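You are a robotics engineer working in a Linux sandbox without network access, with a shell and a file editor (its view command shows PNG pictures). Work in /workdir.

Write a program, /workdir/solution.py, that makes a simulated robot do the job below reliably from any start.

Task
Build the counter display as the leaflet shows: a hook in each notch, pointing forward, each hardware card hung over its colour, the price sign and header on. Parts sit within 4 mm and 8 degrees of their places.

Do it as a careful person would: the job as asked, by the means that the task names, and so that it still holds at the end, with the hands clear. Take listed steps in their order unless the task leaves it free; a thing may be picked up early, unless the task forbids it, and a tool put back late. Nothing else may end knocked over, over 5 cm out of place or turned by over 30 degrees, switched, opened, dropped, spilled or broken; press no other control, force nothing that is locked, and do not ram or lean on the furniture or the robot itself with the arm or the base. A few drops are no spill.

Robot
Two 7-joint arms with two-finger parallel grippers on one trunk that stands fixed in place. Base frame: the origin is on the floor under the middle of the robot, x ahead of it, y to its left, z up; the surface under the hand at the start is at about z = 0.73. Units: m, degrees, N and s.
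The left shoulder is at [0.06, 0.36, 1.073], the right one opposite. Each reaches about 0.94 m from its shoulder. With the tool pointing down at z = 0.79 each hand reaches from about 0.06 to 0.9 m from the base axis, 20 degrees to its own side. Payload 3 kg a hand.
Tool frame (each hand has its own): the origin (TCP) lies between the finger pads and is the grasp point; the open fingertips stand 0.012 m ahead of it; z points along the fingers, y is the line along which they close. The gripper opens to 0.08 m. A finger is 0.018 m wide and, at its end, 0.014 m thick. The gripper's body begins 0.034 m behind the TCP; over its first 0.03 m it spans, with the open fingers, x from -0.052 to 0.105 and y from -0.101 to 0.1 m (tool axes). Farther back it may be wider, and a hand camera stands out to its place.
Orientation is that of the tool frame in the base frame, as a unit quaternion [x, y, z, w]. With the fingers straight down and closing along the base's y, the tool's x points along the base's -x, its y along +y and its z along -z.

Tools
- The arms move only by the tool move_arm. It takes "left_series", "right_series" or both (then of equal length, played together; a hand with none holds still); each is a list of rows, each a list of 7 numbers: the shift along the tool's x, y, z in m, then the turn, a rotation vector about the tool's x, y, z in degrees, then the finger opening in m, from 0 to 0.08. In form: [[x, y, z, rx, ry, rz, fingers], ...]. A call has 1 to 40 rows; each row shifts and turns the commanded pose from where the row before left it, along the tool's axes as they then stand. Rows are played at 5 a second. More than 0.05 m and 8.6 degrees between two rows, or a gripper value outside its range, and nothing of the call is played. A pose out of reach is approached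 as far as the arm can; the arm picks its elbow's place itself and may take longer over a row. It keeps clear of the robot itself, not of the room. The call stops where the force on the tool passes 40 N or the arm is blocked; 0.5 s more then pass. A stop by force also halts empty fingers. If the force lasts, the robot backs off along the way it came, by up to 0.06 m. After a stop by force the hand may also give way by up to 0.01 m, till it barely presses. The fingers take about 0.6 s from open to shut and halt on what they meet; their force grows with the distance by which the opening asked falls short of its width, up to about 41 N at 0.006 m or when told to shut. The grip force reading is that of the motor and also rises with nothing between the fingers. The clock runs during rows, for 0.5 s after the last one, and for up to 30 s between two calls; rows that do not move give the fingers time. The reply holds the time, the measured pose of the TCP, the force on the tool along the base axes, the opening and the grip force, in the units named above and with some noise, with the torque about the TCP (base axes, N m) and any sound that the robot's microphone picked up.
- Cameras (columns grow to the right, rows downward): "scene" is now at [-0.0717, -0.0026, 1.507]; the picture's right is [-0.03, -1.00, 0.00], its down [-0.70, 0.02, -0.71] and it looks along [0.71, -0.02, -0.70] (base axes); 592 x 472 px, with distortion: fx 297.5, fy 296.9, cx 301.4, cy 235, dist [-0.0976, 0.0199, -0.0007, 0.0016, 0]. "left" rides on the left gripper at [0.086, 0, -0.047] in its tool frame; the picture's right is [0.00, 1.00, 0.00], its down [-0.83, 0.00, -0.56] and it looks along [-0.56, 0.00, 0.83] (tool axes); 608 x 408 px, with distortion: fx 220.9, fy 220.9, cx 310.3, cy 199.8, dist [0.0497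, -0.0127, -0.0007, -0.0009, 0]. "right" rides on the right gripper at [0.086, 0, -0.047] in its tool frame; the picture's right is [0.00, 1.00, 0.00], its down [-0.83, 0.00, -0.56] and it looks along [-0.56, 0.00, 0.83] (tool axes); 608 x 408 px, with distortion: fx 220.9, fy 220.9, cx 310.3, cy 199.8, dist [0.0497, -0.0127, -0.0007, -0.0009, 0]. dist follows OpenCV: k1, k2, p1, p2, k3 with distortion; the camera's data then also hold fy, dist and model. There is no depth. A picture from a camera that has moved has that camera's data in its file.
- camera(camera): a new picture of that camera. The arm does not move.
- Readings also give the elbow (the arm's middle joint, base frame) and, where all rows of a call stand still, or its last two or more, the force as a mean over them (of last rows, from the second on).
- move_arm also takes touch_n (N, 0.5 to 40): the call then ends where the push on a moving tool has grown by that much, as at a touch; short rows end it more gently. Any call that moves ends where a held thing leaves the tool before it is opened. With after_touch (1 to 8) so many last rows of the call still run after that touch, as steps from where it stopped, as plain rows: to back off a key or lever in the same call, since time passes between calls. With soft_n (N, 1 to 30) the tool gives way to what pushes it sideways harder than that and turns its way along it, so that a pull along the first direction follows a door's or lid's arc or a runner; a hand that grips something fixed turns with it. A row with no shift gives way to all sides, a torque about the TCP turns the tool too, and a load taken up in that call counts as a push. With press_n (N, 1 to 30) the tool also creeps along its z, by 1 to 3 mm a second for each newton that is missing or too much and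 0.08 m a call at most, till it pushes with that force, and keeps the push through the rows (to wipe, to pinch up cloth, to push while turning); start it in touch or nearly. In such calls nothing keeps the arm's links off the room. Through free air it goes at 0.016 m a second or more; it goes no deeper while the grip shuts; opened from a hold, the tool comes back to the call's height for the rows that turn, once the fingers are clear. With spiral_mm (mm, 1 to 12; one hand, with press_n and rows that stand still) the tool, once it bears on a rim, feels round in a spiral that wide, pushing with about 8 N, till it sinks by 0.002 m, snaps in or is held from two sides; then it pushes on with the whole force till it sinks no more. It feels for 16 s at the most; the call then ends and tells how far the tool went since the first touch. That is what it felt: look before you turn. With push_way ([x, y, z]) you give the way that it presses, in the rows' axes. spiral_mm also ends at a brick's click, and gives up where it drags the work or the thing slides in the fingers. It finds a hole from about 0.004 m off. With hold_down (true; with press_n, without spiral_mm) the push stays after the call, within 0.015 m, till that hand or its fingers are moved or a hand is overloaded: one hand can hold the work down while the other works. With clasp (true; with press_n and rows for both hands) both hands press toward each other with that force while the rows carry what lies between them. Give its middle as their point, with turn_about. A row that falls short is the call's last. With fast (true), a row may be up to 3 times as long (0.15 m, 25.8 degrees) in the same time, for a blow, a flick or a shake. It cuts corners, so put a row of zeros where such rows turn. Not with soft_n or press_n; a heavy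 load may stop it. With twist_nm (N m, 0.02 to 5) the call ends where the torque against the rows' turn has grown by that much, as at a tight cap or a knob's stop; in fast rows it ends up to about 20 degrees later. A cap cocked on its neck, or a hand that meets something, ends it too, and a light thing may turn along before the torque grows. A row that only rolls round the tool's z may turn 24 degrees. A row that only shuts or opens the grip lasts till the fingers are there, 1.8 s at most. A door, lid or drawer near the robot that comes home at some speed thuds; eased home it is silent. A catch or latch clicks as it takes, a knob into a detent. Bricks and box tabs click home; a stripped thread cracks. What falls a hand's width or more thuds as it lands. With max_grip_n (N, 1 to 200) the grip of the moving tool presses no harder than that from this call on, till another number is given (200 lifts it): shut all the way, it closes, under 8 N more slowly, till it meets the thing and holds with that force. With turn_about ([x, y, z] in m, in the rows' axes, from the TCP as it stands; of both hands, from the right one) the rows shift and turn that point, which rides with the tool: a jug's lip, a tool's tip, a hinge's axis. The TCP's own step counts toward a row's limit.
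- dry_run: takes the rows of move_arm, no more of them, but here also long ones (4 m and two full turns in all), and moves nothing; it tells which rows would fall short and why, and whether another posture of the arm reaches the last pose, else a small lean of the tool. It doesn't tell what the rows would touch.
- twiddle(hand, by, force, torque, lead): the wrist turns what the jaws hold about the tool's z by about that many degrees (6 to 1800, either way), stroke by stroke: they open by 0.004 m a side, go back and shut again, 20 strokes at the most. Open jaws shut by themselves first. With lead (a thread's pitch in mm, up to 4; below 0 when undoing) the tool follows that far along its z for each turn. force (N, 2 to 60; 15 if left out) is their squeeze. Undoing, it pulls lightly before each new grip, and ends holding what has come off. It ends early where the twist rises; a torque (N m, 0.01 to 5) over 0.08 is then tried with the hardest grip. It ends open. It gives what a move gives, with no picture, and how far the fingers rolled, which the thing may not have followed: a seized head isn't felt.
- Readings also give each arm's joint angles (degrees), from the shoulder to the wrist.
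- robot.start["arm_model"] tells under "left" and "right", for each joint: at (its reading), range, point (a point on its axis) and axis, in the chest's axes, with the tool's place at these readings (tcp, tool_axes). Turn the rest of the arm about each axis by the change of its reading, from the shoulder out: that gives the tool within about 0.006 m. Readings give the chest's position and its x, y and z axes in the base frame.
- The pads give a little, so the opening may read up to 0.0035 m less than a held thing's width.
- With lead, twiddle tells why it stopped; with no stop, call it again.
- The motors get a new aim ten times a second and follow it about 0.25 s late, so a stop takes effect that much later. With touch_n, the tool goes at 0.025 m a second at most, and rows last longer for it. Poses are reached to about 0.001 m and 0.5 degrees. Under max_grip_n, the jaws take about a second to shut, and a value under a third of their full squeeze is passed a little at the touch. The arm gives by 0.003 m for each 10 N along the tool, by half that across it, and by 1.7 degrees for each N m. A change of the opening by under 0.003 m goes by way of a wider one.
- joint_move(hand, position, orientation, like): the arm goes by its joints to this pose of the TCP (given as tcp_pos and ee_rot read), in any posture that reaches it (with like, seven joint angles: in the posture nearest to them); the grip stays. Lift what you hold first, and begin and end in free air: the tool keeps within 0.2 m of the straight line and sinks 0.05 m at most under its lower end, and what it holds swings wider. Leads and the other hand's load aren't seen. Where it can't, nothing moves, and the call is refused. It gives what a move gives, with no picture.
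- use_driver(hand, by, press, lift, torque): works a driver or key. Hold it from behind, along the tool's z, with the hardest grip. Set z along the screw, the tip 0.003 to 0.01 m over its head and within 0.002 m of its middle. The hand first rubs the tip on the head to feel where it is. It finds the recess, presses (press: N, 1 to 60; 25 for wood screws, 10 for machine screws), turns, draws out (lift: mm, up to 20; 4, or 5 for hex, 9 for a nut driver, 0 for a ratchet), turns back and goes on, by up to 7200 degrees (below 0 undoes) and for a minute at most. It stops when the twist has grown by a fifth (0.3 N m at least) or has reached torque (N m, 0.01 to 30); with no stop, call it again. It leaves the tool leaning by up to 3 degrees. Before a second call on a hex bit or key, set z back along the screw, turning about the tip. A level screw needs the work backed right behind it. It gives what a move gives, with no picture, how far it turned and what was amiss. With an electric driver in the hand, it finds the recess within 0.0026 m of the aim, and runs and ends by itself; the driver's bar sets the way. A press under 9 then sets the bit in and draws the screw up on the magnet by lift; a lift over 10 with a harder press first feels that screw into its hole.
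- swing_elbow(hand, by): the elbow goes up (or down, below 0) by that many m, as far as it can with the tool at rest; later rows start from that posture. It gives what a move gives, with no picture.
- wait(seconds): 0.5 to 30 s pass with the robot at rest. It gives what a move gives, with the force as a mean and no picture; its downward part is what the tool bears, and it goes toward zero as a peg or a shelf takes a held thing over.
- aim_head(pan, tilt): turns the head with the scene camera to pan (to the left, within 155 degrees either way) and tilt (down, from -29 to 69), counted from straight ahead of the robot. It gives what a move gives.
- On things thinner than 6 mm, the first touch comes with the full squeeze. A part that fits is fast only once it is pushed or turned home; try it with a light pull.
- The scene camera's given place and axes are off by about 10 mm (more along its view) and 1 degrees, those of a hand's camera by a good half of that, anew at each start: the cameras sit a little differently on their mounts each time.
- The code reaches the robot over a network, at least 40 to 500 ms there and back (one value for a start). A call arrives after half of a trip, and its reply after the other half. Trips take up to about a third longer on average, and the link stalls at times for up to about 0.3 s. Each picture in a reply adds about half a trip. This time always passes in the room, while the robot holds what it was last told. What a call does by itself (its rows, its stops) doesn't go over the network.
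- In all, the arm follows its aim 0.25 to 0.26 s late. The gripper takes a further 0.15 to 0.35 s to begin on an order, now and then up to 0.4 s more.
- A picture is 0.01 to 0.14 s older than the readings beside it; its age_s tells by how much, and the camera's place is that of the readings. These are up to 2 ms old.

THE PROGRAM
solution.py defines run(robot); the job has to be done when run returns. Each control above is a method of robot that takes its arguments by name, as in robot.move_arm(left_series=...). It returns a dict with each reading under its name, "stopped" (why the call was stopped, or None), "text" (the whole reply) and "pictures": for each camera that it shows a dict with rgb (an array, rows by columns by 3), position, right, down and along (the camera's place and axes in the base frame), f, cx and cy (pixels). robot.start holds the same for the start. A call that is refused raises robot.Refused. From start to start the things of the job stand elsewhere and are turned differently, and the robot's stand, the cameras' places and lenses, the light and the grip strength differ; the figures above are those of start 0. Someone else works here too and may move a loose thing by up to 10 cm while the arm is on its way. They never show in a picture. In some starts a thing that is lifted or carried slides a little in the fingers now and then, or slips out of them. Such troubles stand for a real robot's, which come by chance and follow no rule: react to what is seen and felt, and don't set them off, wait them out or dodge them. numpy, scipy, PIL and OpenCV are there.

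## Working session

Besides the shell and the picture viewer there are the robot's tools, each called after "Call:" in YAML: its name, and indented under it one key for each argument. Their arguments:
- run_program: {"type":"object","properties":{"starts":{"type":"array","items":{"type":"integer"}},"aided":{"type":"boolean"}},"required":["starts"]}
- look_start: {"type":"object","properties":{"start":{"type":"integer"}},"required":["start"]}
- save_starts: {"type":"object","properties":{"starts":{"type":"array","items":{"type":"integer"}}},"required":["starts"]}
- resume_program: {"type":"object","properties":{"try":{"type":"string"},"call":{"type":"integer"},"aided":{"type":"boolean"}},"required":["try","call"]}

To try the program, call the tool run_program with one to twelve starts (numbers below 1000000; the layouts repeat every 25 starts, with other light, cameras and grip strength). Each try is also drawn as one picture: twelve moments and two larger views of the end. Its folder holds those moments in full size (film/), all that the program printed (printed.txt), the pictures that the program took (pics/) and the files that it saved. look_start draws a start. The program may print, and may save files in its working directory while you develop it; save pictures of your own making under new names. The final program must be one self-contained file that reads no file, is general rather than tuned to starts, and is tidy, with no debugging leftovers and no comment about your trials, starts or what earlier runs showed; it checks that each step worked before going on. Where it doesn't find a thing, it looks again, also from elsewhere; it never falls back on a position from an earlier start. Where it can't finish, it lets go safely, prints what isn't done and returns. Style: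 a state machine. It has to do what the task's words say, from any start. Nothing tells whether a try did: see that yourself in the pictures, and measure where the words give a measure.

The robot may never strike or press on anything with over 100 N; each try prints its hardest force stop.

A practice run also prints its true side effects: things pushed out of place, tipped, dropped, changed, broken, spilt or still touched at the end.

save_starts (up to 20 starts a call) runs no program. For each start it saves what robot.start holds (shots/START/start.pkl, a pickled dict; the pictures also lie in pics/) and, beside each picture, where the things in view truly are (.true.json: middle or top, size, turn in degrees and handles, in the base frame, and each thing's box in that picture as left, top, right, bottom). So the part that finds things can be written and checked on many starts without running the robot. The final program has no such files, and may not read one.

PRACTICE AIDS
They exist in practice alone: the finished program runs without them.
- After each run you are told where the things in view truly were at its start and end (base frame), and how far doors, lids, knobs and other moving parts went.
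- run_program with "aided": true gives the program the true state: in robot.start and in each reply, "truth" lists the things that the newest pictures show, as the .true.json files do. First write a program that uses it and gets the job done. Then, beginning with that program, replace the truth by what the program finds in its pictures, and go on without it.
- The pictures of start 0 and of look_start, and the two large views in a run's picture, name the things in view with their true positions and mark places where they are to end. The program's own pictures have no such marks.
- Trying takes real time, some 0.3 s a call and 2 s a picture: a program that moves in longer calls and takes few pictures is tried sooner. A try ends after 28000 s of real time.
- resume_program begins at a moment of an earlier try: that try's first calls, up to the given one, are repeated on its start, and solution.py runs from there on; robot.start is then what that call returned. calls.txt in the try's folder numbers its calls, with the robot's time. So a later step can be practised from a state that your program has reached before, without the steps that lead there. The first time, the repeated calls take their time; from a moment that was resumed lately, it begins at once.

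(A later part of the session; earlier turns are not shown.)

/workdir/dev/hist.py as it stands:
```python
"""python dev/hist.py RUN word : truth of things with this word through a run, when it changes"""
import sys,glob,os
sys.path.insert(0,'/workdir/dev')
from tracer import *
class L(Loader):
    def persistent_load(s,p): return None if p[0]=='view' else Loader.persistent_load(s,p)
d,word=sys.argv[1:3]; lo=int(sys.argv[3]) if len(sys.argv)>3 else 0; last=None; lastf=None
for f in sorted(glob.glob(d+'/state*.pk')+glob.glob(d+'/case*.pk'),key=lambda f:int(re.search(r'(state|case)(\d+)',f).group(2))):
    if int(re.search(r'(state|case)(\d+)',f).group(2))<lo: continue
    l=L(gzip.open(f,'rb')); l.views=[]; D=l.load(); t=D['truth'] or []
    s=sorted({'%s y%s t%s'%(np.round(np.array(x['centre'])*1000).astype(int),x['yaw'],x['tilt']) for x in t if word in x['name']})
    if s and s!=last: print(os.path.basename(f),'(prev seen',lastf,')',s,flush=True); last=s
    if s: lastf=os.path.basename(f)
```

```bash
cd /workdir && wc -l src/*.py && cat dev/opts.json && cat dev/sm.sh
```

```text
   113 src/a_geom.py
   109 src/b_kin.py
   180 src/c_shape.py
   206 src/d_kit.py
   287 src/e_view.py
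   209 src/f_world.py
   398 src/f_z_find.py
   251 src/g_arm.py
   427 src/h_plan.py
   293 src/i_eyes.py
   333 src/j_build.py
  2806 total
{"troubles":14,"seconds":4200,"drop":{"125":["header",35,[30,0,20]],"126":["header",-35,[30,0,20]],"130":["price sign",-20,[-20,50,30]]}}
#!/bin/sh
grep -v "^    gauge\|^    hand\|^    follow\|^  \(approach\|carry\|watch\|verify\|set_down\|board\)\|observer dist\|    touch" "$1/printed.txt" | sed 's/ (tilt \([0-9]*\) az \([-0-9]*\) cam [-+.0-9]*)/ <\1,\2>/g; s/ cpu [0-9]*$//' | cut -c1-${2:-170}
```

```bash
cd /workdir && sh dev/sm.sh runs/024_start145 | cut -c1-220 | tail -120
```

```text
  survey #0 t=0
LEG right post: post[ 99 241  96] w12 left <60,-1> -> right post <60,-0> real 250
LEG left post: hook[150 254  12] w16~~ left <15,-47> -> [-135.  150.   12.] <10,-60> real 355
LEG left post: post[ 99 321  96] w18 left <45,-0> -> left post <45,-0> real 406
LEG price sign: price sign[-100 -301   21] w4 right <15,90> -> price sign <15,91> real 499
LEG crossbar: crossbar[-61   0  21] w24 left <30,-92> -> crossbar <30,-90> real 597
  true_up #233 t=482
LEG hook over green: hook[-134  150   12] w21 right <15,31> -> hook over green <15,91> real 763
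LEG hook over blue: hook[-190   88    2] w21 right <15,-168> -> hook over blue <15,90> real 883
   ! call 293 joint_move  ['heard: thud']
   ! call 294 joint_move stopped (right hand): the held thing left the tool; the commanded pose is now the measured one []
carry: the hook has slipped out of the right hand
  recover #294 t=603
  search #295 t=606
LEG hook over blue: hook[-123  368   12] w16 left <30,21> -> hook over blue <30,-0> real 935
   ! call 317 joint_move stopped (left hand): the held thing left the tool; the commanded pose is now the measured one ['heard: thud']
carry: the hook has slipped out of the left hand
  recover #317 t=651
  search #318 t=654
LEG hook over blue: hook[-133  291   12] w16 left <30,156> -> hook over blue <30,-0> real 988
  RE-ROUTE hook over blue: hook[-133  290   62] w16 left <30,157> -> [-120.  275.   12.] <30,-90> real 1016
LEG hook over blue: hook[-120  275   12] w21 right <30,-0> -> hook over blue <30,90> real 1043
LEG hook over yellow: hook[-64 164   8] w21 left <30,77> -> [-135.  175.   12.] <60,-0> real 1153
LEG hook over yellow: hook[-133  175   12] w21 left <44,2> -> hook over yellow <30,-90> real 1206
LEG hook over yellow: hook[-131  174   12] w21 left <30,0> -> hook over yellow <30,-90> real 1216
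  RE-ROUTE hook over yellow: hook[ 56  31 231] w21 left <27,-90> -> [-90. 150.  12.] <33,-90> real 1268
LEG hook over yellow: hook[-92 151  12] w21 left <30,-89> -> hook over yellow <30,-90> real 1298
LEG hook over red: hook[-117    7    8] w21 left <45,-73> -> [-105.  125.   14.] <27,-60> real 1372
LEG hook over red: hook[-104  126   12] w21 left <15,114> -> hook over red <15,-89> real 1412
  RE-ROUTE hook over red: hook[ 54 102 229] w21 left <15,-90> -> [-90. 150.  12.] <20,-91> real 1461
LEG hook over red: hook[-91 149  15] w21 left <12,-94> -> hook over red <15,-89> real 1517
LEG red card: red card[ -96 -372    8] w46 right <15,22> -> red card <75,-1> real 1612
LEG yellow card: yellow card[ 176 -373    6] w46 right <35,52> -> [-105.  150.    7.] <45,-0> real 1742
    search yellow card 1 views trust 3.6 g/a 3.9 a 12751 e 0.86/769 d 0.2 [ 268 -412   -2] err [ 0.3 -1.7  2. ] (yaw -48.0 tilt 90)
LEG yellow card: header[-157 -130   33] w6 left <0,-144> -> [-15. 325.  33.] <0,-177> real 1758
NO ERRAND for yellow card
  survey #674 t=1333
NO ERRAND for yellow card
  survey #707 t=1400
LEG blue card: blue card[  45 -223    7] w31~ right <45,64> -> [-90.   0.   7.] <45,-0> real 1946
   ! call 750 move_arm stopped in row 9 (right hand): the held thing left the tool; the commanded pose is now the measured  []
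lift: the blue card has slipped out of the right hand
  recover #750 t=1493
  search #751 t=1496
    search blue card 3 views trust 3.1 g/a 4.2 a 10727 e 0.78/1406 d 0.5 [  43 -229    7] err [ 0.1 -1.4  1.1] (yaw -28.0 tilt 90)
LEG blue card: blue card[  43 -229    7] w31 right <15,62> -> blue card <75,-0> real 1982
LEG green card: green card[ -45 -202    8] w46 right <15,-170> -> green card <75,0> real 2094
  inspect #846 t=1666
  finish #856 t=1687
Not done: yellow card, header
end t=1696 real 2206 cpu 187 mem 374 calls 858 pics 267 troubles 3
```

```bash
cd /workdir && grep -n "yellow card" runs/024_start145/printed.txt | cut -c1-260 | head -40; python dev/hist.py runs/024_start145 "yellow" | tail -30
```

```text
2:  board [725.2 -30.5 740.8] crossbar[-61   0  21]; header[-157 -130   33]; post[ 99 241  96]; post[ 99 321  96]; price sign[-100 -301   21]; red card[ -96 -372    8]; yellow card[ 176 -373    6]; blue card[  45 -223    7]; green card[ -45 -202    8]; hook[15
315:LEG yellow card: yellow card[ 176 -373    6] w46 right (tilt 35 az 52 cam +0.6) -> [-105.  150.    7.] (tilt 45 az -0 cam +0.7) real 1742 cpu 144
317:    follow #649 yellow card 1v trust -4.9 g/a -4.4 a 10124 e 0.04/520 d 2.8 moved 0.6 1.0 err [-91.3  36.6   9.7] (yaw -48.0 tilt 90)
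318:    follow #649 yellow card 1v trust -4.9 g/a -4.4 a 10124 e 0.04/520 d 2.8 moved 0.6 1.0 err [-91.3  36.6   9.7] (yaw -48.0 tilt 90)
319:    follow #649 yellow card 1v trust -4.9 g/a -4.4 a 10124 e 0.04/520 d 2.8 moved 0.6 1.0 err [-91.3  36.6   9.7] (yaw -48.0 tilt 90)
320:    search yellow card 1 views trust 3.6 g/a 3.9 a 12751 e 0.86/769 d 0.2 [ 268 -412   -2] err [ 0.3 -1.7  2. ] (yaw -48.0 tilt 90)
321:LEG yellow card: header[-157 -130   33] w6 left (tilt 0 az -144 cam -0.0) -> [-15. 325.  33.] (tilt 0 az -177 cam +0.0) real 1758 cpu 149
332:NO ERRAND for yellow card
334:  board [725.2 -30.5 740.8] crossbar[ 84  -1 180]; header[-14 325  33]; post[  84 -149  112]; post[ 85 151 112]; price sign[23  0 37]; red card[ 51 103 133]; yellow card[ 268 -412   -3]; blue card[  45 -223    7]; green card[ -45 -203    8]; hook[  56 -103
335:NO ERRAND for yellow card
337:  board [725.2 -30.5 740.8] crossbar[ 84  -1 180]; header[-14 325  33]; post[  84 -149  112]; post[ 85 151 112]; price sign[23  0 37]; red card[ 51 103 132]; yellow card[ 268 -412   -3]; blue card[  45 -223    7]; green card[ -45 -203    7]; hook[  56 -103
397:Not done: yellow card, header
state0056_choose.pk (prev seen None ) ['[ 901 -403  746] y-51.0 t79']
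state0649_choose.pk (prev seen case0644_follow_red_card.pk ) ['[ 992 -441  737] y-48.0 t90']
```

```bash
cd /workdir && cat src/h_plan.py
```

```text
# ---------------------------------------------------------------- choosing grips and stations

SPOTS = np.array([shift(x, y) @ turn(Z, degrees) for x in np.arange(-0.15, 0.05, 0.015)
                  for y in np.arange(-0.4, 0.41, 0.025) for degrees in range(0, 360, 30)])


class Site:
    """Where a part is taken from or brought to; `way` lists the offsets by which it leaves that pose."""

    def __init__(self, T, way=(0.05 * Z,), place=None):
        self.pose, self.way, self.place = T, np.array(way, float), place

    def paths(self, grips):
        """Tool poses for each grip: drawn back, at the part, then along its way out."""
        at = self.pose @ grips
        return np.stack([at @ shift(z=-STANDOFF), at] + [moved(at, offset) for offset in self.way], 1)

    def renewed(self, world):
        """The same site of its place, as the supports have last been measured."""
        return min(sites_at(world, self.place), key=lambda site: gap(site.pose, self.pose)[1])


def sites_at(world, place):
    """The sites of a place, one for each way round that its part fits."""
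    way = (place.way - place.drop * Z) @ world.seat(place)[:3, :3].T
    return [Site(world.off_seat(place, place.drop * Z) @ twin, way, place) for twin in place.kind.twins]


def site_of(world, part):
    """A part's present site: it leaves upward, unless it is a card that hangs on a hook."""
    place = world.hanger(part)
    if not place:
        return Site(part.pose)
    seat, hole = world.seat(place), HOLE_Z / 1000 * Z
    way = apply(seat, place.way + hole) - apply(part.pose, hole)
    return Site(part.pose, [offset for offset in way if offset @ seat[:3, 0] < 0.002] or way[-1:])


class Leg:
    """One transfer by one arm: its grip, its destination and its postures there."""

    def __init__(self, part, arm, grip, destination, postures, score):
        self.part, self.arm, self.grip = part, arm, grip
        self.destination, self.postures, self.score = destination, postures, score

    def room(self):
        """The room that the arm, the hand and the part take up at the destination."""
        hand = hand_boxes(self.grip.widths[0]) + self.part.shape.solid.carried(inv(self.grip.poses[0]))
        return sum((self.arm.links(q) + hand.carried(T) for q, T in zip(self.postures, self.destination.paths(self.grip.poses)[0])),
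                   Boxes())


def families(grips):
    """A number for each way of facing the part and place along it."""
    keys = np.c_[np.round(grips.takes[:, :3, :3].reshape(-1, 9) * 20), np.round(grips.points / 0.03)]
    return np.unique(keys + 0.0, axis=0, return_inverse=True)[1].ravel()


def distinct(grips, scores, most):
    """Indices of the best grips, with only one of each family."""
    order = np.argsort(-scores)[:np.isfinite(scores).sum()]
    return order[np.sort(np.unique(families(grips.only(order)), return_index=True)[1])][:most] if len(order) else order


class Planner:
    """Finds a grip that suits both ends of a transfer, if need be with the part set down between."""

    def __init__(self, rig, part, things=None):
        self.rig, self.world, self.part, self.kind = rig, rig.world, part, part.kind
        self.ground, self.things = self.world.ground(), self.world.things(part) if things is None else things
        self.obstacles = self.ground + self.things
        self.sources = functools.cache(self.sources)

    def rate(self, arm, grips, site):
        """How well each grip suits a site, before the arm's postures are known."""
        scores = arm.chain.ease(site.paths(grips.poses)).min(1)
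        if site.place:
            scores[~grips.firm] = -np.inf
        live = np.flatnonzero(np.isfinite(scores))
        clear = grips.only(live).gaps(site.pose, self.ground, 0.002) > GRAZE
        scores[live[~clear]] = -np.inf
        live = live[clear]
        room = grips.only(live).gaps(site.pose, self.things, 0.005)
        for offset, share in itertools.product(site.way, (0.3, 0.65, 1)):
            room = np.minimum(room, grips.only(live).gaps(moved(site.pose, share * offset), self.things, 0.005, 0))
        scores[live] += np.where(room > GRAZE, (room - 0.005) * 100, -np.inf)
        return scores

    def feasible(self, arm, grips, scores, site):
        """Indices of the rated grips that the arm has postures for, and their scores less the cost of these."""
        chosen = distinct(grips, scores, 60)
        if not len(chosen):
            return chosen, np.zeros(0)
        family = families(grips)
        costs = np.full(family.max() + 1, np.inf)
        costs[family[chosen]] = arm.reach(site.paths(grips.poses[chosen]), self.obstacles)[1]
        scores = scores - costs[family]
        return np.flatnonzero(np.isfinite(scores)), scores[np.isfinite(scores)]

    def askew(self):
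        """Grips at a finer choice of leans, with the open fingers askew to the part, which may turn into line as they shut."""
        T, solid, grips = self.part.pose, self.kind.shape.solid, self.kind.grips
        grips = grips.only((np.abs((T @ grips.poses)[:, 2, 1]) < 0.7) & ((T @ grips.poses)[:, 2, 2] < 0.1))
        found = grips.only([])
        for pitch, upright, degrees in itertools.product((0, -5, 5), (True, False), (0, -11, 11, -22, 22, -33, 33, -42, 42)):
            if not degrees and not upright:
                continue
            poses = grips.turned(grips.poses[:, :3, 1], pitch) @ grips.poses
            axes = T[2, :3] if upright else unit(np.cross(T[2, :3], poses[:, :3, 1]))
            skew = grips.but(poses=poses, takes=grips.turned(axes, degrees) @ poses, margins=grips.margins * 0.4,
                             merits=grips.merits - 1 - abs(degrees) / 20, firm=grips.firm & False)
            skew = skew.only(np.isfinite([arm.chain.ease(T @ skew.takes) for arm in self.rig.arms]).any(0))
            skew = skew.only(skew.taking().gaps(T, self.obstacles, 0.002, 0) > 0)
            for width in np.unique(skew.widths):
                these = skew.only(skew.widths == width)
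                for pad in (0, 4):
                    these = these.only(finger_boxes(width - 0.005).only([pad]).gaps(these.takes, solid, 0.001) < -0.002)
                turned = T @ these.takes @ inv(these.poses)
                these = these.only((solid.gaps(turned, self.things, 0.001) > -0.002)
                                   & (self.world.sunk(self.kind.shape, turned) < 0.007))
                for span in np.arange(width + 0.002, 0.073, 0.004):
                    these = these.but(spans=np.full(len(these), span))
                    clear = hand_boxes(span + 0.003, STANDOFF, 0.004).gaps(these.takes, solid, 0.001) > 0
                    found, these = found + these.only(clear), these.only(~clear)
        return found

    def pinned(self, things):
        """Whether one of the things lies on the part or hangs on its rod."""
        if self.world.hanger(self.part):
            return False
        solid = self.part.shape.solid
        poses = np.array([moved(self.part.pose, rise * Z) for rise in np.linspace(0, 0.05, 25)])
        gaps = solid.gaps(poses, things, 0.001)
        return gaps.min() < min(gaps[0], 0) - 0.0025 or solid.only(solid.paints == Paint.STEEL).gaps(poses[:1], things, 0)[0] < -0.007

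    def sources(self, askew=False):
        """For each arm that holds the part or can take it: its grips and their scores."""
        for arm in self.rig.arms:
            if arm.load is self.part:
                return [(arm, arm.grip, np.zeros(1))]
        site, found = site_of(self.world, self.part), []
        if self.pinned(self.things):
            return []
        grips = self.askew() if askew else self.kind.grips
        misses = sum(np.abs(grips.takes[:, :3, :3] - miss[:3, :3]).max((1, 2)) < 0.3 for miss in self.part.misses)
        merits = np.where(misses < 3, grips.merits - 1.5 * misses, -np.inf)
        for arm in self.rig.arms:
            good, scores = self.feasible(arm, grips.taking(), self.rate(arm, grips.taking(), site) + merits, site)
            if len(good):
                found.append((arm, grips.only(good), scores))
        return found

    def any_sources(self):
        return self.sources(False) or self.sources(True)

    def endings(self, sites):
        """For each arm and each site, the grips with which it can bring the part there, and their scores."""
        grips, found = self.kind.grips, []
        for arm, site in itertools.product(self.rig.arms, sites):
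            good, scores = self.feasible(arm, grips, self.rate(arm, grips, site) + grips.merits, site)
            if len(good):
                found.append((arm, grips.only(good), scores))
        return found

    def direct(self, sources, sites):
        """The best leg from the sources straight to one of the sites."""
        legs = []
        for (arm, grips, scores), site in itertools.product(sources, sites):
            scores = scores + self.rate(arm, grips, site)
            chosen = distinct(grips, scores, 12)
            if len(chosen):
                bring, costs = arm.reach(site.paths(grips.poses[chosen]), self.obstacles)
                legs += [Leg(self.part, arm, grips.only([k]), site, postures, scores[k] - cost)
                         for k, postures, cost in zip(chosen, bring, costs) if np.isfinite(cost)]
        return max(legs, key=lambda leg: leg.score, default=None)

    def spots(self, shunned, rest):
        """Free places on the board to set the part down in one way, and their merits; the price sign stands only in its holder."""
        shape, board = self.kind.shape, self.world.board
        if self.kind is PRICE and rest[2, 2] > 0.99:
            poses = board @ IN_HOLDERS[PRICE][0] @ np.array(self.kind.twins)
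            poses = poses[(shape.solid.gaps(poses, self.things + shunned, 0.001) > 0) & (self.part.miss(poses[0])[0] > 0.01)]
            return poses, np.zeros(len(poses))
        poses = SPOTS @ rest
        corners = poses[:, :2, :3] @ shape.corners.T + poses[:, :2, 3:]
        poses = board @ poses[(np.abs(corners).max(2) < BOARD.high[:2] - 0.006).all(1)]
        room = Boxes([pose(shape.middle)], [(shape.high - shape.low) / 2]).gaps(poses, self.things + shunned, 0.05)
        middles = poses[:, :3, :3] @ shape.middle + poses[:, :3, 3]
        merits = room * 15 - np.abs(middles[:, 1] - board[1, 3]) - np.linalg.norm(middles - self.part.middle, axis=1)
        return poses[room > 0.008], merits[room > 0.008]

    def promise(self, options, poses):
        """A quick guess at how well the best of the grips suits each pose; all these rest in the same way.

        A grip that would sink the hand a little into the board may yet do at its edge."""
        best = np.full(len(poses), -np.inf)
        for arm, grips, scores in options if len(poses) else ():
            room = grips.gaps(poses[0], self.ground, 0.002)
            scores = scores - np.select([room > GRAZE, room > -0.03], [0, 3 - 100 * room], np.inf)
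            chosen = distinct(grips, scores, 30)
            if len(chosen):
                best = np.maximum(best, (arm.chain.ease(poses[:, None] @ grips.poses[chosen]) + scores[chosen]).max(1))
        return best

    def by_stop(self, sources, endings, layings, stations, later, shunned):
        """A leg to a station, or to a spot on the board, from which one of the endings can take the part on.

        layings: pairs of a way to rest and the way in which the part is set down for it
        later: a planner for things as they will stand by then"""
        spots = [(poses, poses @ inv(rest) @ laid, merits)
                 for rest, laid in layings for poses, merits in [later.spots(self.things + shunned, rest)]]
        promise = np.concatenate([self.promise(sources, laid) + self.promise(endings, poses) for poses, laid, _ in spots])
        poses, laid, merits = map(np.concatenate, zip(*spots))
        order = np.argsort(-(merits + promise))[:np.isfinite(promise).sum()]
        order = order[np.unique(np.geomspace(1, len(order), 200).astype(int)) - 1] if len(order) else order
        stops = [(site, site, 1) for site in stations] + [(Site(laid[k], [0.04 * Z]), Site(poses[k]), merits[k]) for k in order]
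        found = []
        for end, start, merit in stops:
            suits = all(any(np.isfinite(planner.rate(arm, grips, site)).any() for arm, grips, _ in options)
                        for planner, options, site in ((later, endings, start), (self, sources, end)))
            first = suits and self.direct(sources, [end])
            second = first and later.direct(endings, [start])
            if second:
                first.score += second.score + merit
                found.append(first)
            if len(found) >= 8:
                break
        return max(found, key=lambda leg: leg.score, default=None)

    def aside(self, endings, stations=(), later=None, shunned=Boxes()):
        """A leg to a stop from which one of the endings can take the part on, or else any firm grip."""
        firm = self.kind.grips.only(self.kind.grips.firm)
        for takers, askew, layings in itertools.product((endings, [(arm, firm, firm.merits) for arm in self.rig.arms]), (False, True),
                                                        ([(rest, rest) for rest in self.kind.stable], self.kind.tipped)):
            if takers and layings and self.sources(askew):
                leg = self.by_stop(self.sources(askew), takers, layings, stations, later or self, shunned)
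                if leg:
                    return leg
        return None

    def onward(self, site):
        """A leg that brings the held part to the site; a spot on the board may be missed by a little in height."""
        sites = [site.renewed(self.world)] if site.place else [Site(moved(site.pose, rise * Z), site.way) for rise in (0, 0.003, 0.006)]
        return next(filter(None, (self.direct(self.sources(), [site]) for site in sites)), None)

    def anywhere(self):
        """A leg that lays the held part on a free spot: in a stable way if the hand allows, or else tilted as it is now."""
        (arm, grip, _), = self.sources()
        stable = itertools.product((0, 0.003, 0.006, 0.012), self.kind.stable)
        for rise, rest in (*stable, *itertools.product((0, 0.01, 0.025), [self.kind.resting(self.part.pose[2, :3])])):
            poses, merits = self.spots(Boxes(), rest)
            poses = moved(poses, rise * Z)
            merits = merits + arm.chain.ease(poses @ grip.poses[0]) - [gap(T, self.part.pose)[1] / 100 for T in poses]
            legs = (self.direct(self.sources(), [Site(T, [0.04 * Z])]) for T in poses[np.argsort(-merits)[:20]])
            leg = next(filter(None, legs), None)
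            if leg:
                return leg
        return None

    def dragged(self):
        """A leg that only draws the part a little way toward the robot, with the shut fingertips pressed on it."""
        part, leans = self.part, list(itertools.product(range(0, 70, 10), range(0, 360, 20), range(0, 360, 90)))
        top = apply(part.pose, part.shape.corners)[:, 2].max()
        for degrees in (0, -30, 30, -60, 60, -90, 90):
            way = apply(turn(Z, degrees), -0.035 * self.world.board[:3, 0])
            if part.shape.solid.gaps(moved(part.pose, way + 0.003 * Z)[None], self.things, 0.001)[0] < 0:
                continue
            tip = inv(part.pose) @ shift(*(part.middle + 0.15 * way)[:2], top + 0.008)
            poses = np.array([tip @ turn(Z, heading) @ turn(Y, 180 - lean) @ turn(Z, roll) @ shift(z=-0.012)
                              for lean, heading, roll in leans])
            nought = np.zeros(len(poses))
            tips = Grips(poses=poses, widths=nought, takes=poses, spans=nought, merits=nought, points=0 * poses[:, :3, 3],
                         firm=nought > 0, margins=nought + 0.015)
            leg = self.direct([(arm, tips, nought) for arm in self.rig.arms], [Site(part.pose, [way - 0.01 * Z])])
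            if leg:
                return leg
        return None


class Strategy:
    """Decides which part to move next and where to: first those that the display would shut in, then the next in order.

    It answers with errands: a function that plans a leg from where the part is, and the leg that it gives now."""

    def __init__(self, rig):
        self.rig, self.world = rig, rig.world
        self.verdicts, self.slack = {}, 0.0

    def planner(self, part):
        """A planner for things as they stand; the hand may push loose parts aside by the slack."""
        loose = self.world.loose(part)
        small = [other for other in loose if other.kind in (HOOK, CARD)]
        return Planner(self.rig, part, sum((other.solid.grown(-self.slack) for other in small), self.world.things(part, *small)))

    def alone(self, part, filled=()):
        """A planner for the part with all loose parts gone and these places filled."""
        built = [place.kind.shape.solid.carried(self.world.board @ place.home).grown(0.003) for place in filled if not place.part]
        return Planner(self.rig, part, sum(built, self.world.things(part, *self.world.loose())))

    def at_its_turn(self, part):
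        places = self.world.places
        return self.alone(part, places[:max(k for k, place in enumerate(places) if place.takes(part))])

    def places_for(self, part):
        return [place for place in self.world.places if place.takes(part) and not place.part]

    def endangered(self, part):
        """Whether the part will be out of reach when its turn has come."""
        T, verdict = self.verdicts.get(part, (None, None))
        if T is None or part.miss(T)[0] > 0.003 or part.miss(T)[1] > 3:
            verdict = not self.at_its_turn(part).sources()
            self.verdicts[part] = part.pose, verdict
        return verdict

    def in_the_way(self, place, part):
        """The loose parts that lie where this one has to pass into the place."""
        poses = sites_at(self.world, place)[0].paths(np.eye(4)[None])[0, 1:]
        return [other for other in self.world.loose(part) if part.shape.solid.gaps(poses, other.solid, 0.002).min() < 0]

    def send(self, part, place):
        """The next leg on a part's way to a place, if need be by way of a like place or of the board."""
        planner, sites = self.planner(part), sites_at(self.world, place)
        leg = planner.direct(planner.any_sources(), sites)
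        endings = not leg and planner.any_sources() and planner.endings(sites)
        if endings:
            leg = planner.aside(endings, [site for other in self.places_for(part) if other is not place and part.kind is POST
                                          and not self.in_the_way(other, part) for site in sites_at(self.world, other)])
        return leg

    def clear(self, part, shunned=Boxes()):
        """The next leg on a part's way to a spot where it can be had at its turn."""
        planner, later = self.planner(part), self.at_its_turn(part)
        sites = [site for place in self.places_for(part)[:1] for site in sites_at(self.world, place)]
        return planner.any_sources() and planner.aside(later.endings(sites), (), later, shunned)

    def hindrances(self, part, T, options):
        """For a few of the grips on the part at T: the loose parts in the hand's way, and the room that it needs."""
        found = []
        for _, grips, scores in options:
            for k in distinct(grips, scores, 30):
                hand = hand_boxes(grips.spans[k] + 2 * FINGER_SPARE, STANDOFF, 0.005).carried(T @ grips.takes[k])
                hand += hand.carried(shift(z=0.04))
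                others = [other for other in self.world.loose(part) if hand.gaps(np.eye(4)[None], other.solid, 0.002)[0] < 0.001]
                found.append((len(others) - 0.1 * scores[k], others, hand))
        return [(others, hand) for _, others, hand in sorted(found, key=lambda option: option[0])]

    def unblock(self, part, hindrances, place, depth=2):
        """An errand that takes one of the hindrances out of the way; `place` is the one that is due."""
        tried = set()
        for others, hand in hindrances:
            for other in others:
                if other not in tried:
                    tried.add(other)
                    plans = [functools.partial(self.clear, other, hand.grown(0.01))]
                    if place.takes(other) and self.alone(part, [place]).any_sources():
                        plans.insert(0, functools.partial(self.send, other, place))
                    errand = first_of(plans) or depth and self.uncover(other, place, depth - 1)
                    if errand:
                        return errand
        return None

    def uncover(self, part, place, depth=2):
        """An errand that helps the hand to get at the part."""
        planner = self.planner(part)
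        lying_on = [other for other in self.world.loose(part) if planner.pinned(other.solid)]
        if lying_on:
            return self.unblock(part, [(lying_on, part.solid.grown(0.05))], place, depth)
        if not planner.any_sources():
            return self.unblock(part, self.hindrances(part, part.pose, self.alone(part).any_sources()), place, depth)
        return None

    def make_way(self, part, place):
        """An errand that gives the hand room at a place: for a grip in which the part can be had now, or else for any."""
        planner, sites = self.alone(part), sites_at(self.world, place)
        leg = planner.direct(planner.sources(), sites)
        if not leg:
            return self.unblock(part, self.hindrances(part, sites[0].pose, planner.endings(sites[:1])), place)
        room = leg.room().grown(0.01)
        others = [other for other in self.world.loose(part) if room.gaps(np.eye(4)[None], other.solid, 0.002)[0] < 0]
        return self.unblock(part, [(others, room)], place)

    def rescue(self, place):
        """An errand that gets a part away from where it would be out of reach later."""
        errands = (first_of([functools.partial(self.clear, part)]) or self.uncover(part, place)
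                   for part in self.world.loose() if not place.takes(part) and self.endangered(part))
        return next(filter(None, errands), None)

    def fill(self, place):
        """An errand that brings a part nearer to the place."""
        later = self.world.places[self.world.places.index(place):]
        parts = self.world.loose() + [other.part for other in later if other.part and other.kind is POST]
        parts = [part for part in parts if place.takes(part)]
        for part in parts:
            intruders = [other for other in self.in_the_way(place, part) if other not in parts]
            if intruders:
                return self.unblock(part, [(intruders, Boxes())], place)
        parts = [part for part in parts if not self.in_the_way(place, part)]
        errands = [first_of([functools.partial(self.send, part, place)]) for part in parts]
        if any(errands):
            return max(filter(None, errands), key=lambda errand: errand[1].score + 10 * (errand[1].destination.place is place))
        return next(filter(None, (self.uncover(part, place) or self.make_way(part, place) for part in parts)), None)

    def errand(self, place):
        """What to do next while this place is due."""
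        for step in (self.rescue, self.fill):
            for self.slack in (0.0, 0.003, 0.007):
                errand = step(place)
                if errand:
                    return errand
        return None

    def last_resort(self, place):
        """A leg that drags a part for this place away from where it lies and no grip suits it."""
        legs = (self.planner(part).dragged() for part in self.world.loose()
                if place.takes(part) and part.middle[2] < self.world.board[2, 3] + 0.04 and not self.planner(part).any_sources())
        return next(filter(None, legs), None)


def first_of(plans):
    """The first plan that yields a leg, and that leg."""
    for plan in plans:
        leg = plan()
        if leg:
            return plan, leg
    return None
```

```bash
cd /workdir && cat src/j_build.py
```

```text
# ---------------------------------------------------------------- the job

State = enum.Enum("State", "SURVEY SEARCH CHOOSE DRAG APPROACH GRIP LIFT ROUTE CARRY WATCH ALIGN INSERT TRUE_UP "
                           "SET_DOWN RELEASE VERIFY RECOVER INSPECT FINISH DONE")

MOST_SETBACKS, MOST_TROUBLES, MOST_SEARCHES, MOST_ROUTES = 24, 40, 4, 6
NUDGES = np.array([(0, 0), (0, 0), (1, 0), (-1, 0), (0, 1), (0, -1), (2, 0), (-2, 0), (1, 1), (-1, -1), (1, -1), (-1, 1)]) * 1.2


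class Builder:
    """The state machine. Each state is a method that does one step, checks it and names the next state."""

    def __init__(self, robot):
        self.world = World()
        self.rig = Rig(robot, self.world)
        self.eyes, self.strategy = Eyes(self.rig), Strategy(self.rig)
        self.plan = self.leg = self.way_out = None
        self.surveys = self.searches = self.troubles = self.routes = self.nudges = 0
        self.inspected = False

    def run(self, state=State.SURVEY):
        while state is not State.DONE:
            try:
                state = getattr(self, state.name.lower())()
            except Trouble as trouble:
                print(f"{state.name.lower()}: {trouble}")
                self.troubles += 1
                state = State.DONE if state is State.FINISH else State.RECOVER if self.troubles < MOST_TROUBLES else State.FINISH
        undone = [place.name for place in self.world.places if not place.part]
        print("Not done: " + ", ".join(undone) if undone else "The display is built.")

    @property
    def arm(self):
        return self.leg.arm

    @property
    def part(self):
        return self.leg.part

    @property
    def place(self):
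        return self.leg.destination.place

    def survey(self):
        for arm in self.rig.arms:
            arm.park()
        self.surveys += 1
        look = self.eyes.first_survey if self.world.leaflet.pose is None else self.eyes.survey
        look(scatter=0.05 * (self.surveys > 1))
        return State.CHOOSE

    def search(self):
        """Seek the lost parts: first round where they were last seen, then all over the table."""
        self.searches += 1
        lost = [part for part in self.world.lost() if part.last_seen is not None]
        if self.searches > 1 or not lost:
            return State.SURVEY
        self.eyes.look_around(apply(lost[0].last_seen, lost[0].shape.middle))
        return State.CHOOSE

    def choose(self):
        self.leg = None
        if self.world.lost() and self.searches < MOST_SEARCHES:
            return State.SEARCH
        for part in self.world.lost():
            part.missing = True
        self.searches = self.routes = self.nudges = 0
        empty = [place for place in self.world.places if not place.part]
        due = next((place for place in empty if place.kind is empty[0].kind and place.setbacks < MOST_SETBACKS), None)
        if due in (None, self.world.places[-1]) and not self.inspected:
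            return State.INSPECT
        if due is None:
            return State.FINISH
        self.inspected = due is self.world.places[-1]
        errand = self.strategy.errand(due)
        if errand:
            due.setbacks += 1
            self.plan, self.leg = errand
            return State.APPROACH
        self.leg = self.strategy.last_resort(due)
        for part in self.world.parts:
            part.misses = part.misses[-2:]
        due.setbacks += MOST_SETBACKS // (6 if self.leg else 2)
        return State.DRAG if self.leg else State.SURVEY

    def drag(self):
        """Press the shut fingertips on the part, draw it toward the robot, and see where it has got to."""
        arm, part, way = self.arm, self.part, self.leg.destination.way[0] * (1, 1, 0)
        arm.other.park()
        arm.fingers(0)
        arm.travel(self.leg.postures[0])
        over = part.pose @ self.leg.grip.poses[0]
        if arm.feel(over, force=2) or arm.feel(moved(over, -0.025 * Z), step=0.0013, force=2):
            arm.glide(moved(arm.aim, way), step=0.002, press_n=3, push_way=(-arm.pose[2, :3]).tolist())
            part.pose = moved(part.pose, way)
        arm.feel(moved(arm.pose, 0.02 * Z), force=10)
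        arm.withdraw(STANDOFF)
        self.eyes.look_around(part.middle)
        return State.CHOOSE

    def missed(self, why):
        return Trouble(f"the {self.part.name} {why}")

    def approach(self):
        """Bring the open hand up to the part, and see that the part is where it was thought to be."""
        arm, part, grip, expected = self.arm, self.part, self.leg.grip, self.part.pose
        arm.other.park()
        postures, costs = arm.reach(site_of(self.world, part).paths(grip.takes), self.world.obstacles(part))
        arm.fingers(grip.spans[0] + 2 * FINGER_SPARE)
        way = arm.route(postures[0, 0]) if np.isfinite(costs[0]) else None
        if way is None:
            raise self.missed("is out of reach")
        arm.follow(way)
        self.eyes.glance(arm)
        self.eyes.locate(part, busy=arm)
        if part.pose is None or not within(part.miss(expected), 0.0035, 6):
            self.world.take_stock()
            return State.CHOOSE
        arm.other.park()
        if arm.feel(part.pose @ grip.takes[0] @ shift(z=-0.028)):
            raise self.missed("is not free to be taken")
        self.eyes.shoot(arm).play = 0.1
        if not self.eyes.confirm(part, least=-0.6) or not within(part.miss(expected), 0.005, 9):
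            raise self.missed("is not where it was")
        return State.GRIP

    def grip(self):
        arm, part, grip = self.arm, self.part, self.leg.grip
        target = part.pose @ grip.takes[0]
        if arm.feel(target @ shift(z=-0.004)) or arm.feel(target, step=0.0013, force=3):
            if (inv(target) @ arm.pose)[2, 3] < -0.003:
                raise self.missed("is not free to be taken")
            arm.glide(arm.pose @ shift(z=-0.0004))
        else:
            arm.settle(target, 0.0005)
        arm.fingers(0)
        width, straight, askew = arm.width, grip.widths[0], grip.spans[0]
        if not straight - PAD_GIVE < width < askew + 0.002:
            arm.fingers(max(askew, width) + 2 * FINGER_SPARE)
            raise self.missed(f"is not in the fingers as it should be: they stand at {1000 * width:.1f} mm")
        self.way_out = site_of(self.world, part).way
        self.world.vacate(part)
        tool = between(grip.poses[0], grip.takes[0], np.clip((width - straight) / (askew - straight + 1e-6), 0, 1))
        arm.hold(part, grip.but(widths=np.maximum(grip.widths, width)), tool @ shift(z=(inv(target) @ arm.pose)[2, 3]))
        return State.LIFT

    def lift(self):
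        start = self.arm.pose
        if self.arm.feel(*[moved(start, offset) for offset in self.way_out], force=10):
            self.arm.feel(start)
            self.arm.release()
            raise self.missed("is caught on something")
        self.eyes.check_hold(self.arm)
        return State.ROUTE

    def route(self):
        """See where the part can go as it now sits in the fingers; after many attempts, any free spot will do."""
        self.routes += 1
        planner = self.strategy.planner(self.part)
        errand = first_of([functools.partial(planner.onward, self.leg.destination), self.plan] * (self.routes <= MOST_ROUTES)
                          + [planner.anywhere] * (self.routes <= MOST_ROUTES + 3))
        if not errand:
            self.let_go(self.arm)
            raise Trouble(f"there is nowhere to bring the {self.part.name}")
        self.leg = errand[1]
        return State.CARRY

    def carry(self):
        self.arm.other.park()
        self.arm.travel(self.leg.postures[-1])
        if self.eyes.check_hold(self.arm):
            return State.ROUTE
        return State.WATCH if self.place else State.SET_DOWN

    def watch(self):
        """Let the other hand look on while the part goes in."""
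        self.eyes.watch(self.arm, self.leg.destination, self.leg.room())
        return State.ALIGN if self.may_go_in() else State.ROUTE

    def may_go_in(self):
        """Measure the hold and the place anew; tells whether the part has not slid and the arm still has room on its way in."""
        arm = self.arm
        if self.eyes.check_hold(arm, self.place):
            return False
        path = self.leg.destination.renewed(self.world).paths(arm.grip.poses)[0]
        postures, _ = arm.chain.solve(path, np.tile(arm.posture, (len(path), 1)))
        return arm.link_room(postures, self.world.obstacles(self.part)).min() > 0.004

    def tool_for(self, offset):
        """The tool's pose with the held part at this offset from its seat, and nudged as it is to be by now."""
        nudge = NUDGES[self.nudges % len(NUDGES)] @ np.diag(self.place.play)[self.place.play > 0]
        return self.part.nearest(self.world.off_seat(self.place, offset + nudge)) @ self.arm.grip.poses[0]

    def back_out(self, way):
        """Draw the part out of its place along what is left of this way."""
        depth = np.linalg.norm(self.arm.pose[:3, 3] - self.tool_for(0)[:3, 3])
        self.arm.feel(*[self.tool_for(offset) for offset in way if np.linalg.norm(offset) > depth], force=15)

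    def align(self):
        """Line the part up with its place by sight, just before it would touch."""
        arm, mouth = self.arm, self.place.way[-2]
        if not arm.feel(self.tool_for(mouth)):
            arm.settle(self.tool_for(mouth))
            if self.may_go_in():
                arm.settle(self.tool_for(mouth))
                return State.INSERT
        self.back_out(self.place.way)
        return State.ROUTE

    def sunk(self):
        """The held part's height over its seat if it seems to be below it, and so must have slid up in the fingers."""
        return min(self.part.middle[2] - apply(self.world.seat(self.place), self.part.shape.middle)[2], 0)

    def insert(self):
        """Feel the part in, and see that it is in; if it meets a rim, try a little to the side."""
        arm, place = self.arm, self.place
        way = (*place.way[-3::-1], Z * (place.drop or -0.02))
        rests = arm.feel(*[self.tool_for(offset) for offset in way], step=0.0015, force=place.force) and not place.drop
        if gap(arm.pose, self.tool_for(Z * (self.sunk() if rests else place.drop)))[0] < 0.0045:
            self.eyes.check_hold(arm, place)
            if place.kind is CARD:
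                arm.feel(self.tool_for(Z * place.drop), step=0.0015, force=place.force)
            if within(self.part.miss(self.world.off_seat(place, Z * (self.sunk() if rests else place.drop))), 0.0045, 7):
                return State.TRUE_UP if place.kind in (CROSSBAR, HEADER) else State.RELEASE
        self.back_out(place.way[:-1])
        self.nudges += 1
        if self.nudges >= len(NUDGES):
            raise self.missed("does not go into its place")
        return State.ALIGN

    def true_up(self):
        """Rock both posts back and upright again: with their feet at the front of the sockets, the cards cannot lean them."""
        arm, home = self.arm, self.world.plinth @ self.place.home
        back, side = home[:3, 0], 1 if apply(inv(home), arm.pose[:3, 3])[1] > 0 else -1
        upright = moved(arm.pose, back * (back @ (apply(home, self.part.shape.middle) - self.part.middle)))
        arm.feel(moved(upright, 0.008 * back + 0.001 * Z), step=0.0008, force=6)
        nearer_post = home @ shift(y=side * POST_Y[1] / 1000)
        arm.glide(nearer_post @ turn(Z, 0.6 * side) @ inv(nearer_post) @ arm.aim, step=0.0008)
        arm.glide(moved(upright, 0.002 * back), step=0.001)
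        return State.RELEASE

    def set_down(self):
        self.arm.other.park()
        target = self.leg.destination.pose @ self.arm.grip.poses[0]
        if not self.arm.feel(moved(target, 0.005 * Z), force=3):
            self.arm.feel(moved(target, -0.015 * Z), step=0.0013, force=2.5)
        return State.RELEASE

    def release(self):
        self.arm.release()
        if self.arm.withdraw(STANDOFF):
            raise Trouble("the hand has met something as it drew back")
        return State.VERIFY

    def verify(self):
        """See that the part has come to rest where it should."""
        part, place, let_go = self.part, self.place, self.part.pose
        self.eyes.glance(self.arm)
        if place:
            part.pose = part.nearest(self.world.rest(place))
            self.eyes.gauge(place, {})
        self.eyes.locate(part, let_go)
        if part.pose is None:
            raise Trouble(f"the {part.name} is not where it was let go")
        if place:
            place.tries += 1
            well = self.eyes.sits_well(part, place, place.tries < 3)
            if not well:
                self.eyes.look_at_part(part)
                well = self.eyes.sits_well(part, place, place.tries < 3)
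            if well:
                place.fill(part)
            else:
                print(f"the {part.name} sits badly and is taken again")
        if part.kind is HEADER:
            self.eyes.update([other.part for other in self.world.places if other.part and other.kind is CARD])
        return State.CHOOSE

    def recover(self):
        """Get the hands free, with any part set down, and have a fresh look."""
        leg, self.inspected = self.leg, False
        if leg:
            leg.part.misses.append(leg.grip.takes[0])
        if leg and leg.arm.load:
            if self.place:
                self.back_out(self.place.way)
            leg.arm.feel(moved(leg.arm.pose, 0.02 * Z))
            self.routes = max(self.routes, MOST_ROUTES)
            return State.ROUTE
        self.leg = None
        if self.world.leaflet.pose is None:
            return State.SURVEY
        if leg and not leg.arm.parked_now():
            leg.arm.withdraw(0.05)
            if leg.part.pose is not None:
                self.eyes.look_around(leg.part.middle)
        return State.CHOOSE

    def let_go(self, arm):
        """Lower the held part till it touches, and open the fingers."""
        part = arm.load
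        arm.feel(moved(arm.pose, Z * (TABLE_HEIGHT - apply(part.pose, part.shape.corners)[:, 2].min())), force=3)
        arm.release()
        self.world.lose(part)

    def inspect(self):
        """Look the display over before it is topped off; a part out of true is fitted anew, unless it carries another."""
        self.eyes.views = []
        for side in (1, 1, -1, -1):
            self.eyes.look_at(apply(self.world.board, [(0.04, side * y, z) for y in (0.03, 0.1, 0.15) for z in (0.05, 0.13, 0.19)]), 0.22)
        self.eyes.update([place.part for place in self.world.places if place.part])
        for place in self.world.places:
            part, strictly = place.part, place.kind is PRICE and place.tries < 3
            if part and not self.world.bears(part) and not self.eyes.sits_well(part, place, strictly):
                print(f"the {part.name} sits badly and is taken again")
                place.part = None
        self.inspected = True
        return State.CHOOSE

    def finish(self):
        for arm in self.rig.arms:
            if arm.load:
                self.let_go(arm)
                arm.withdraw(STANDOFF)
        for arm in self.rig.arms:
            arm.park()
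        return State.DONE


def run(robot):
    Builder(robot).run()
```

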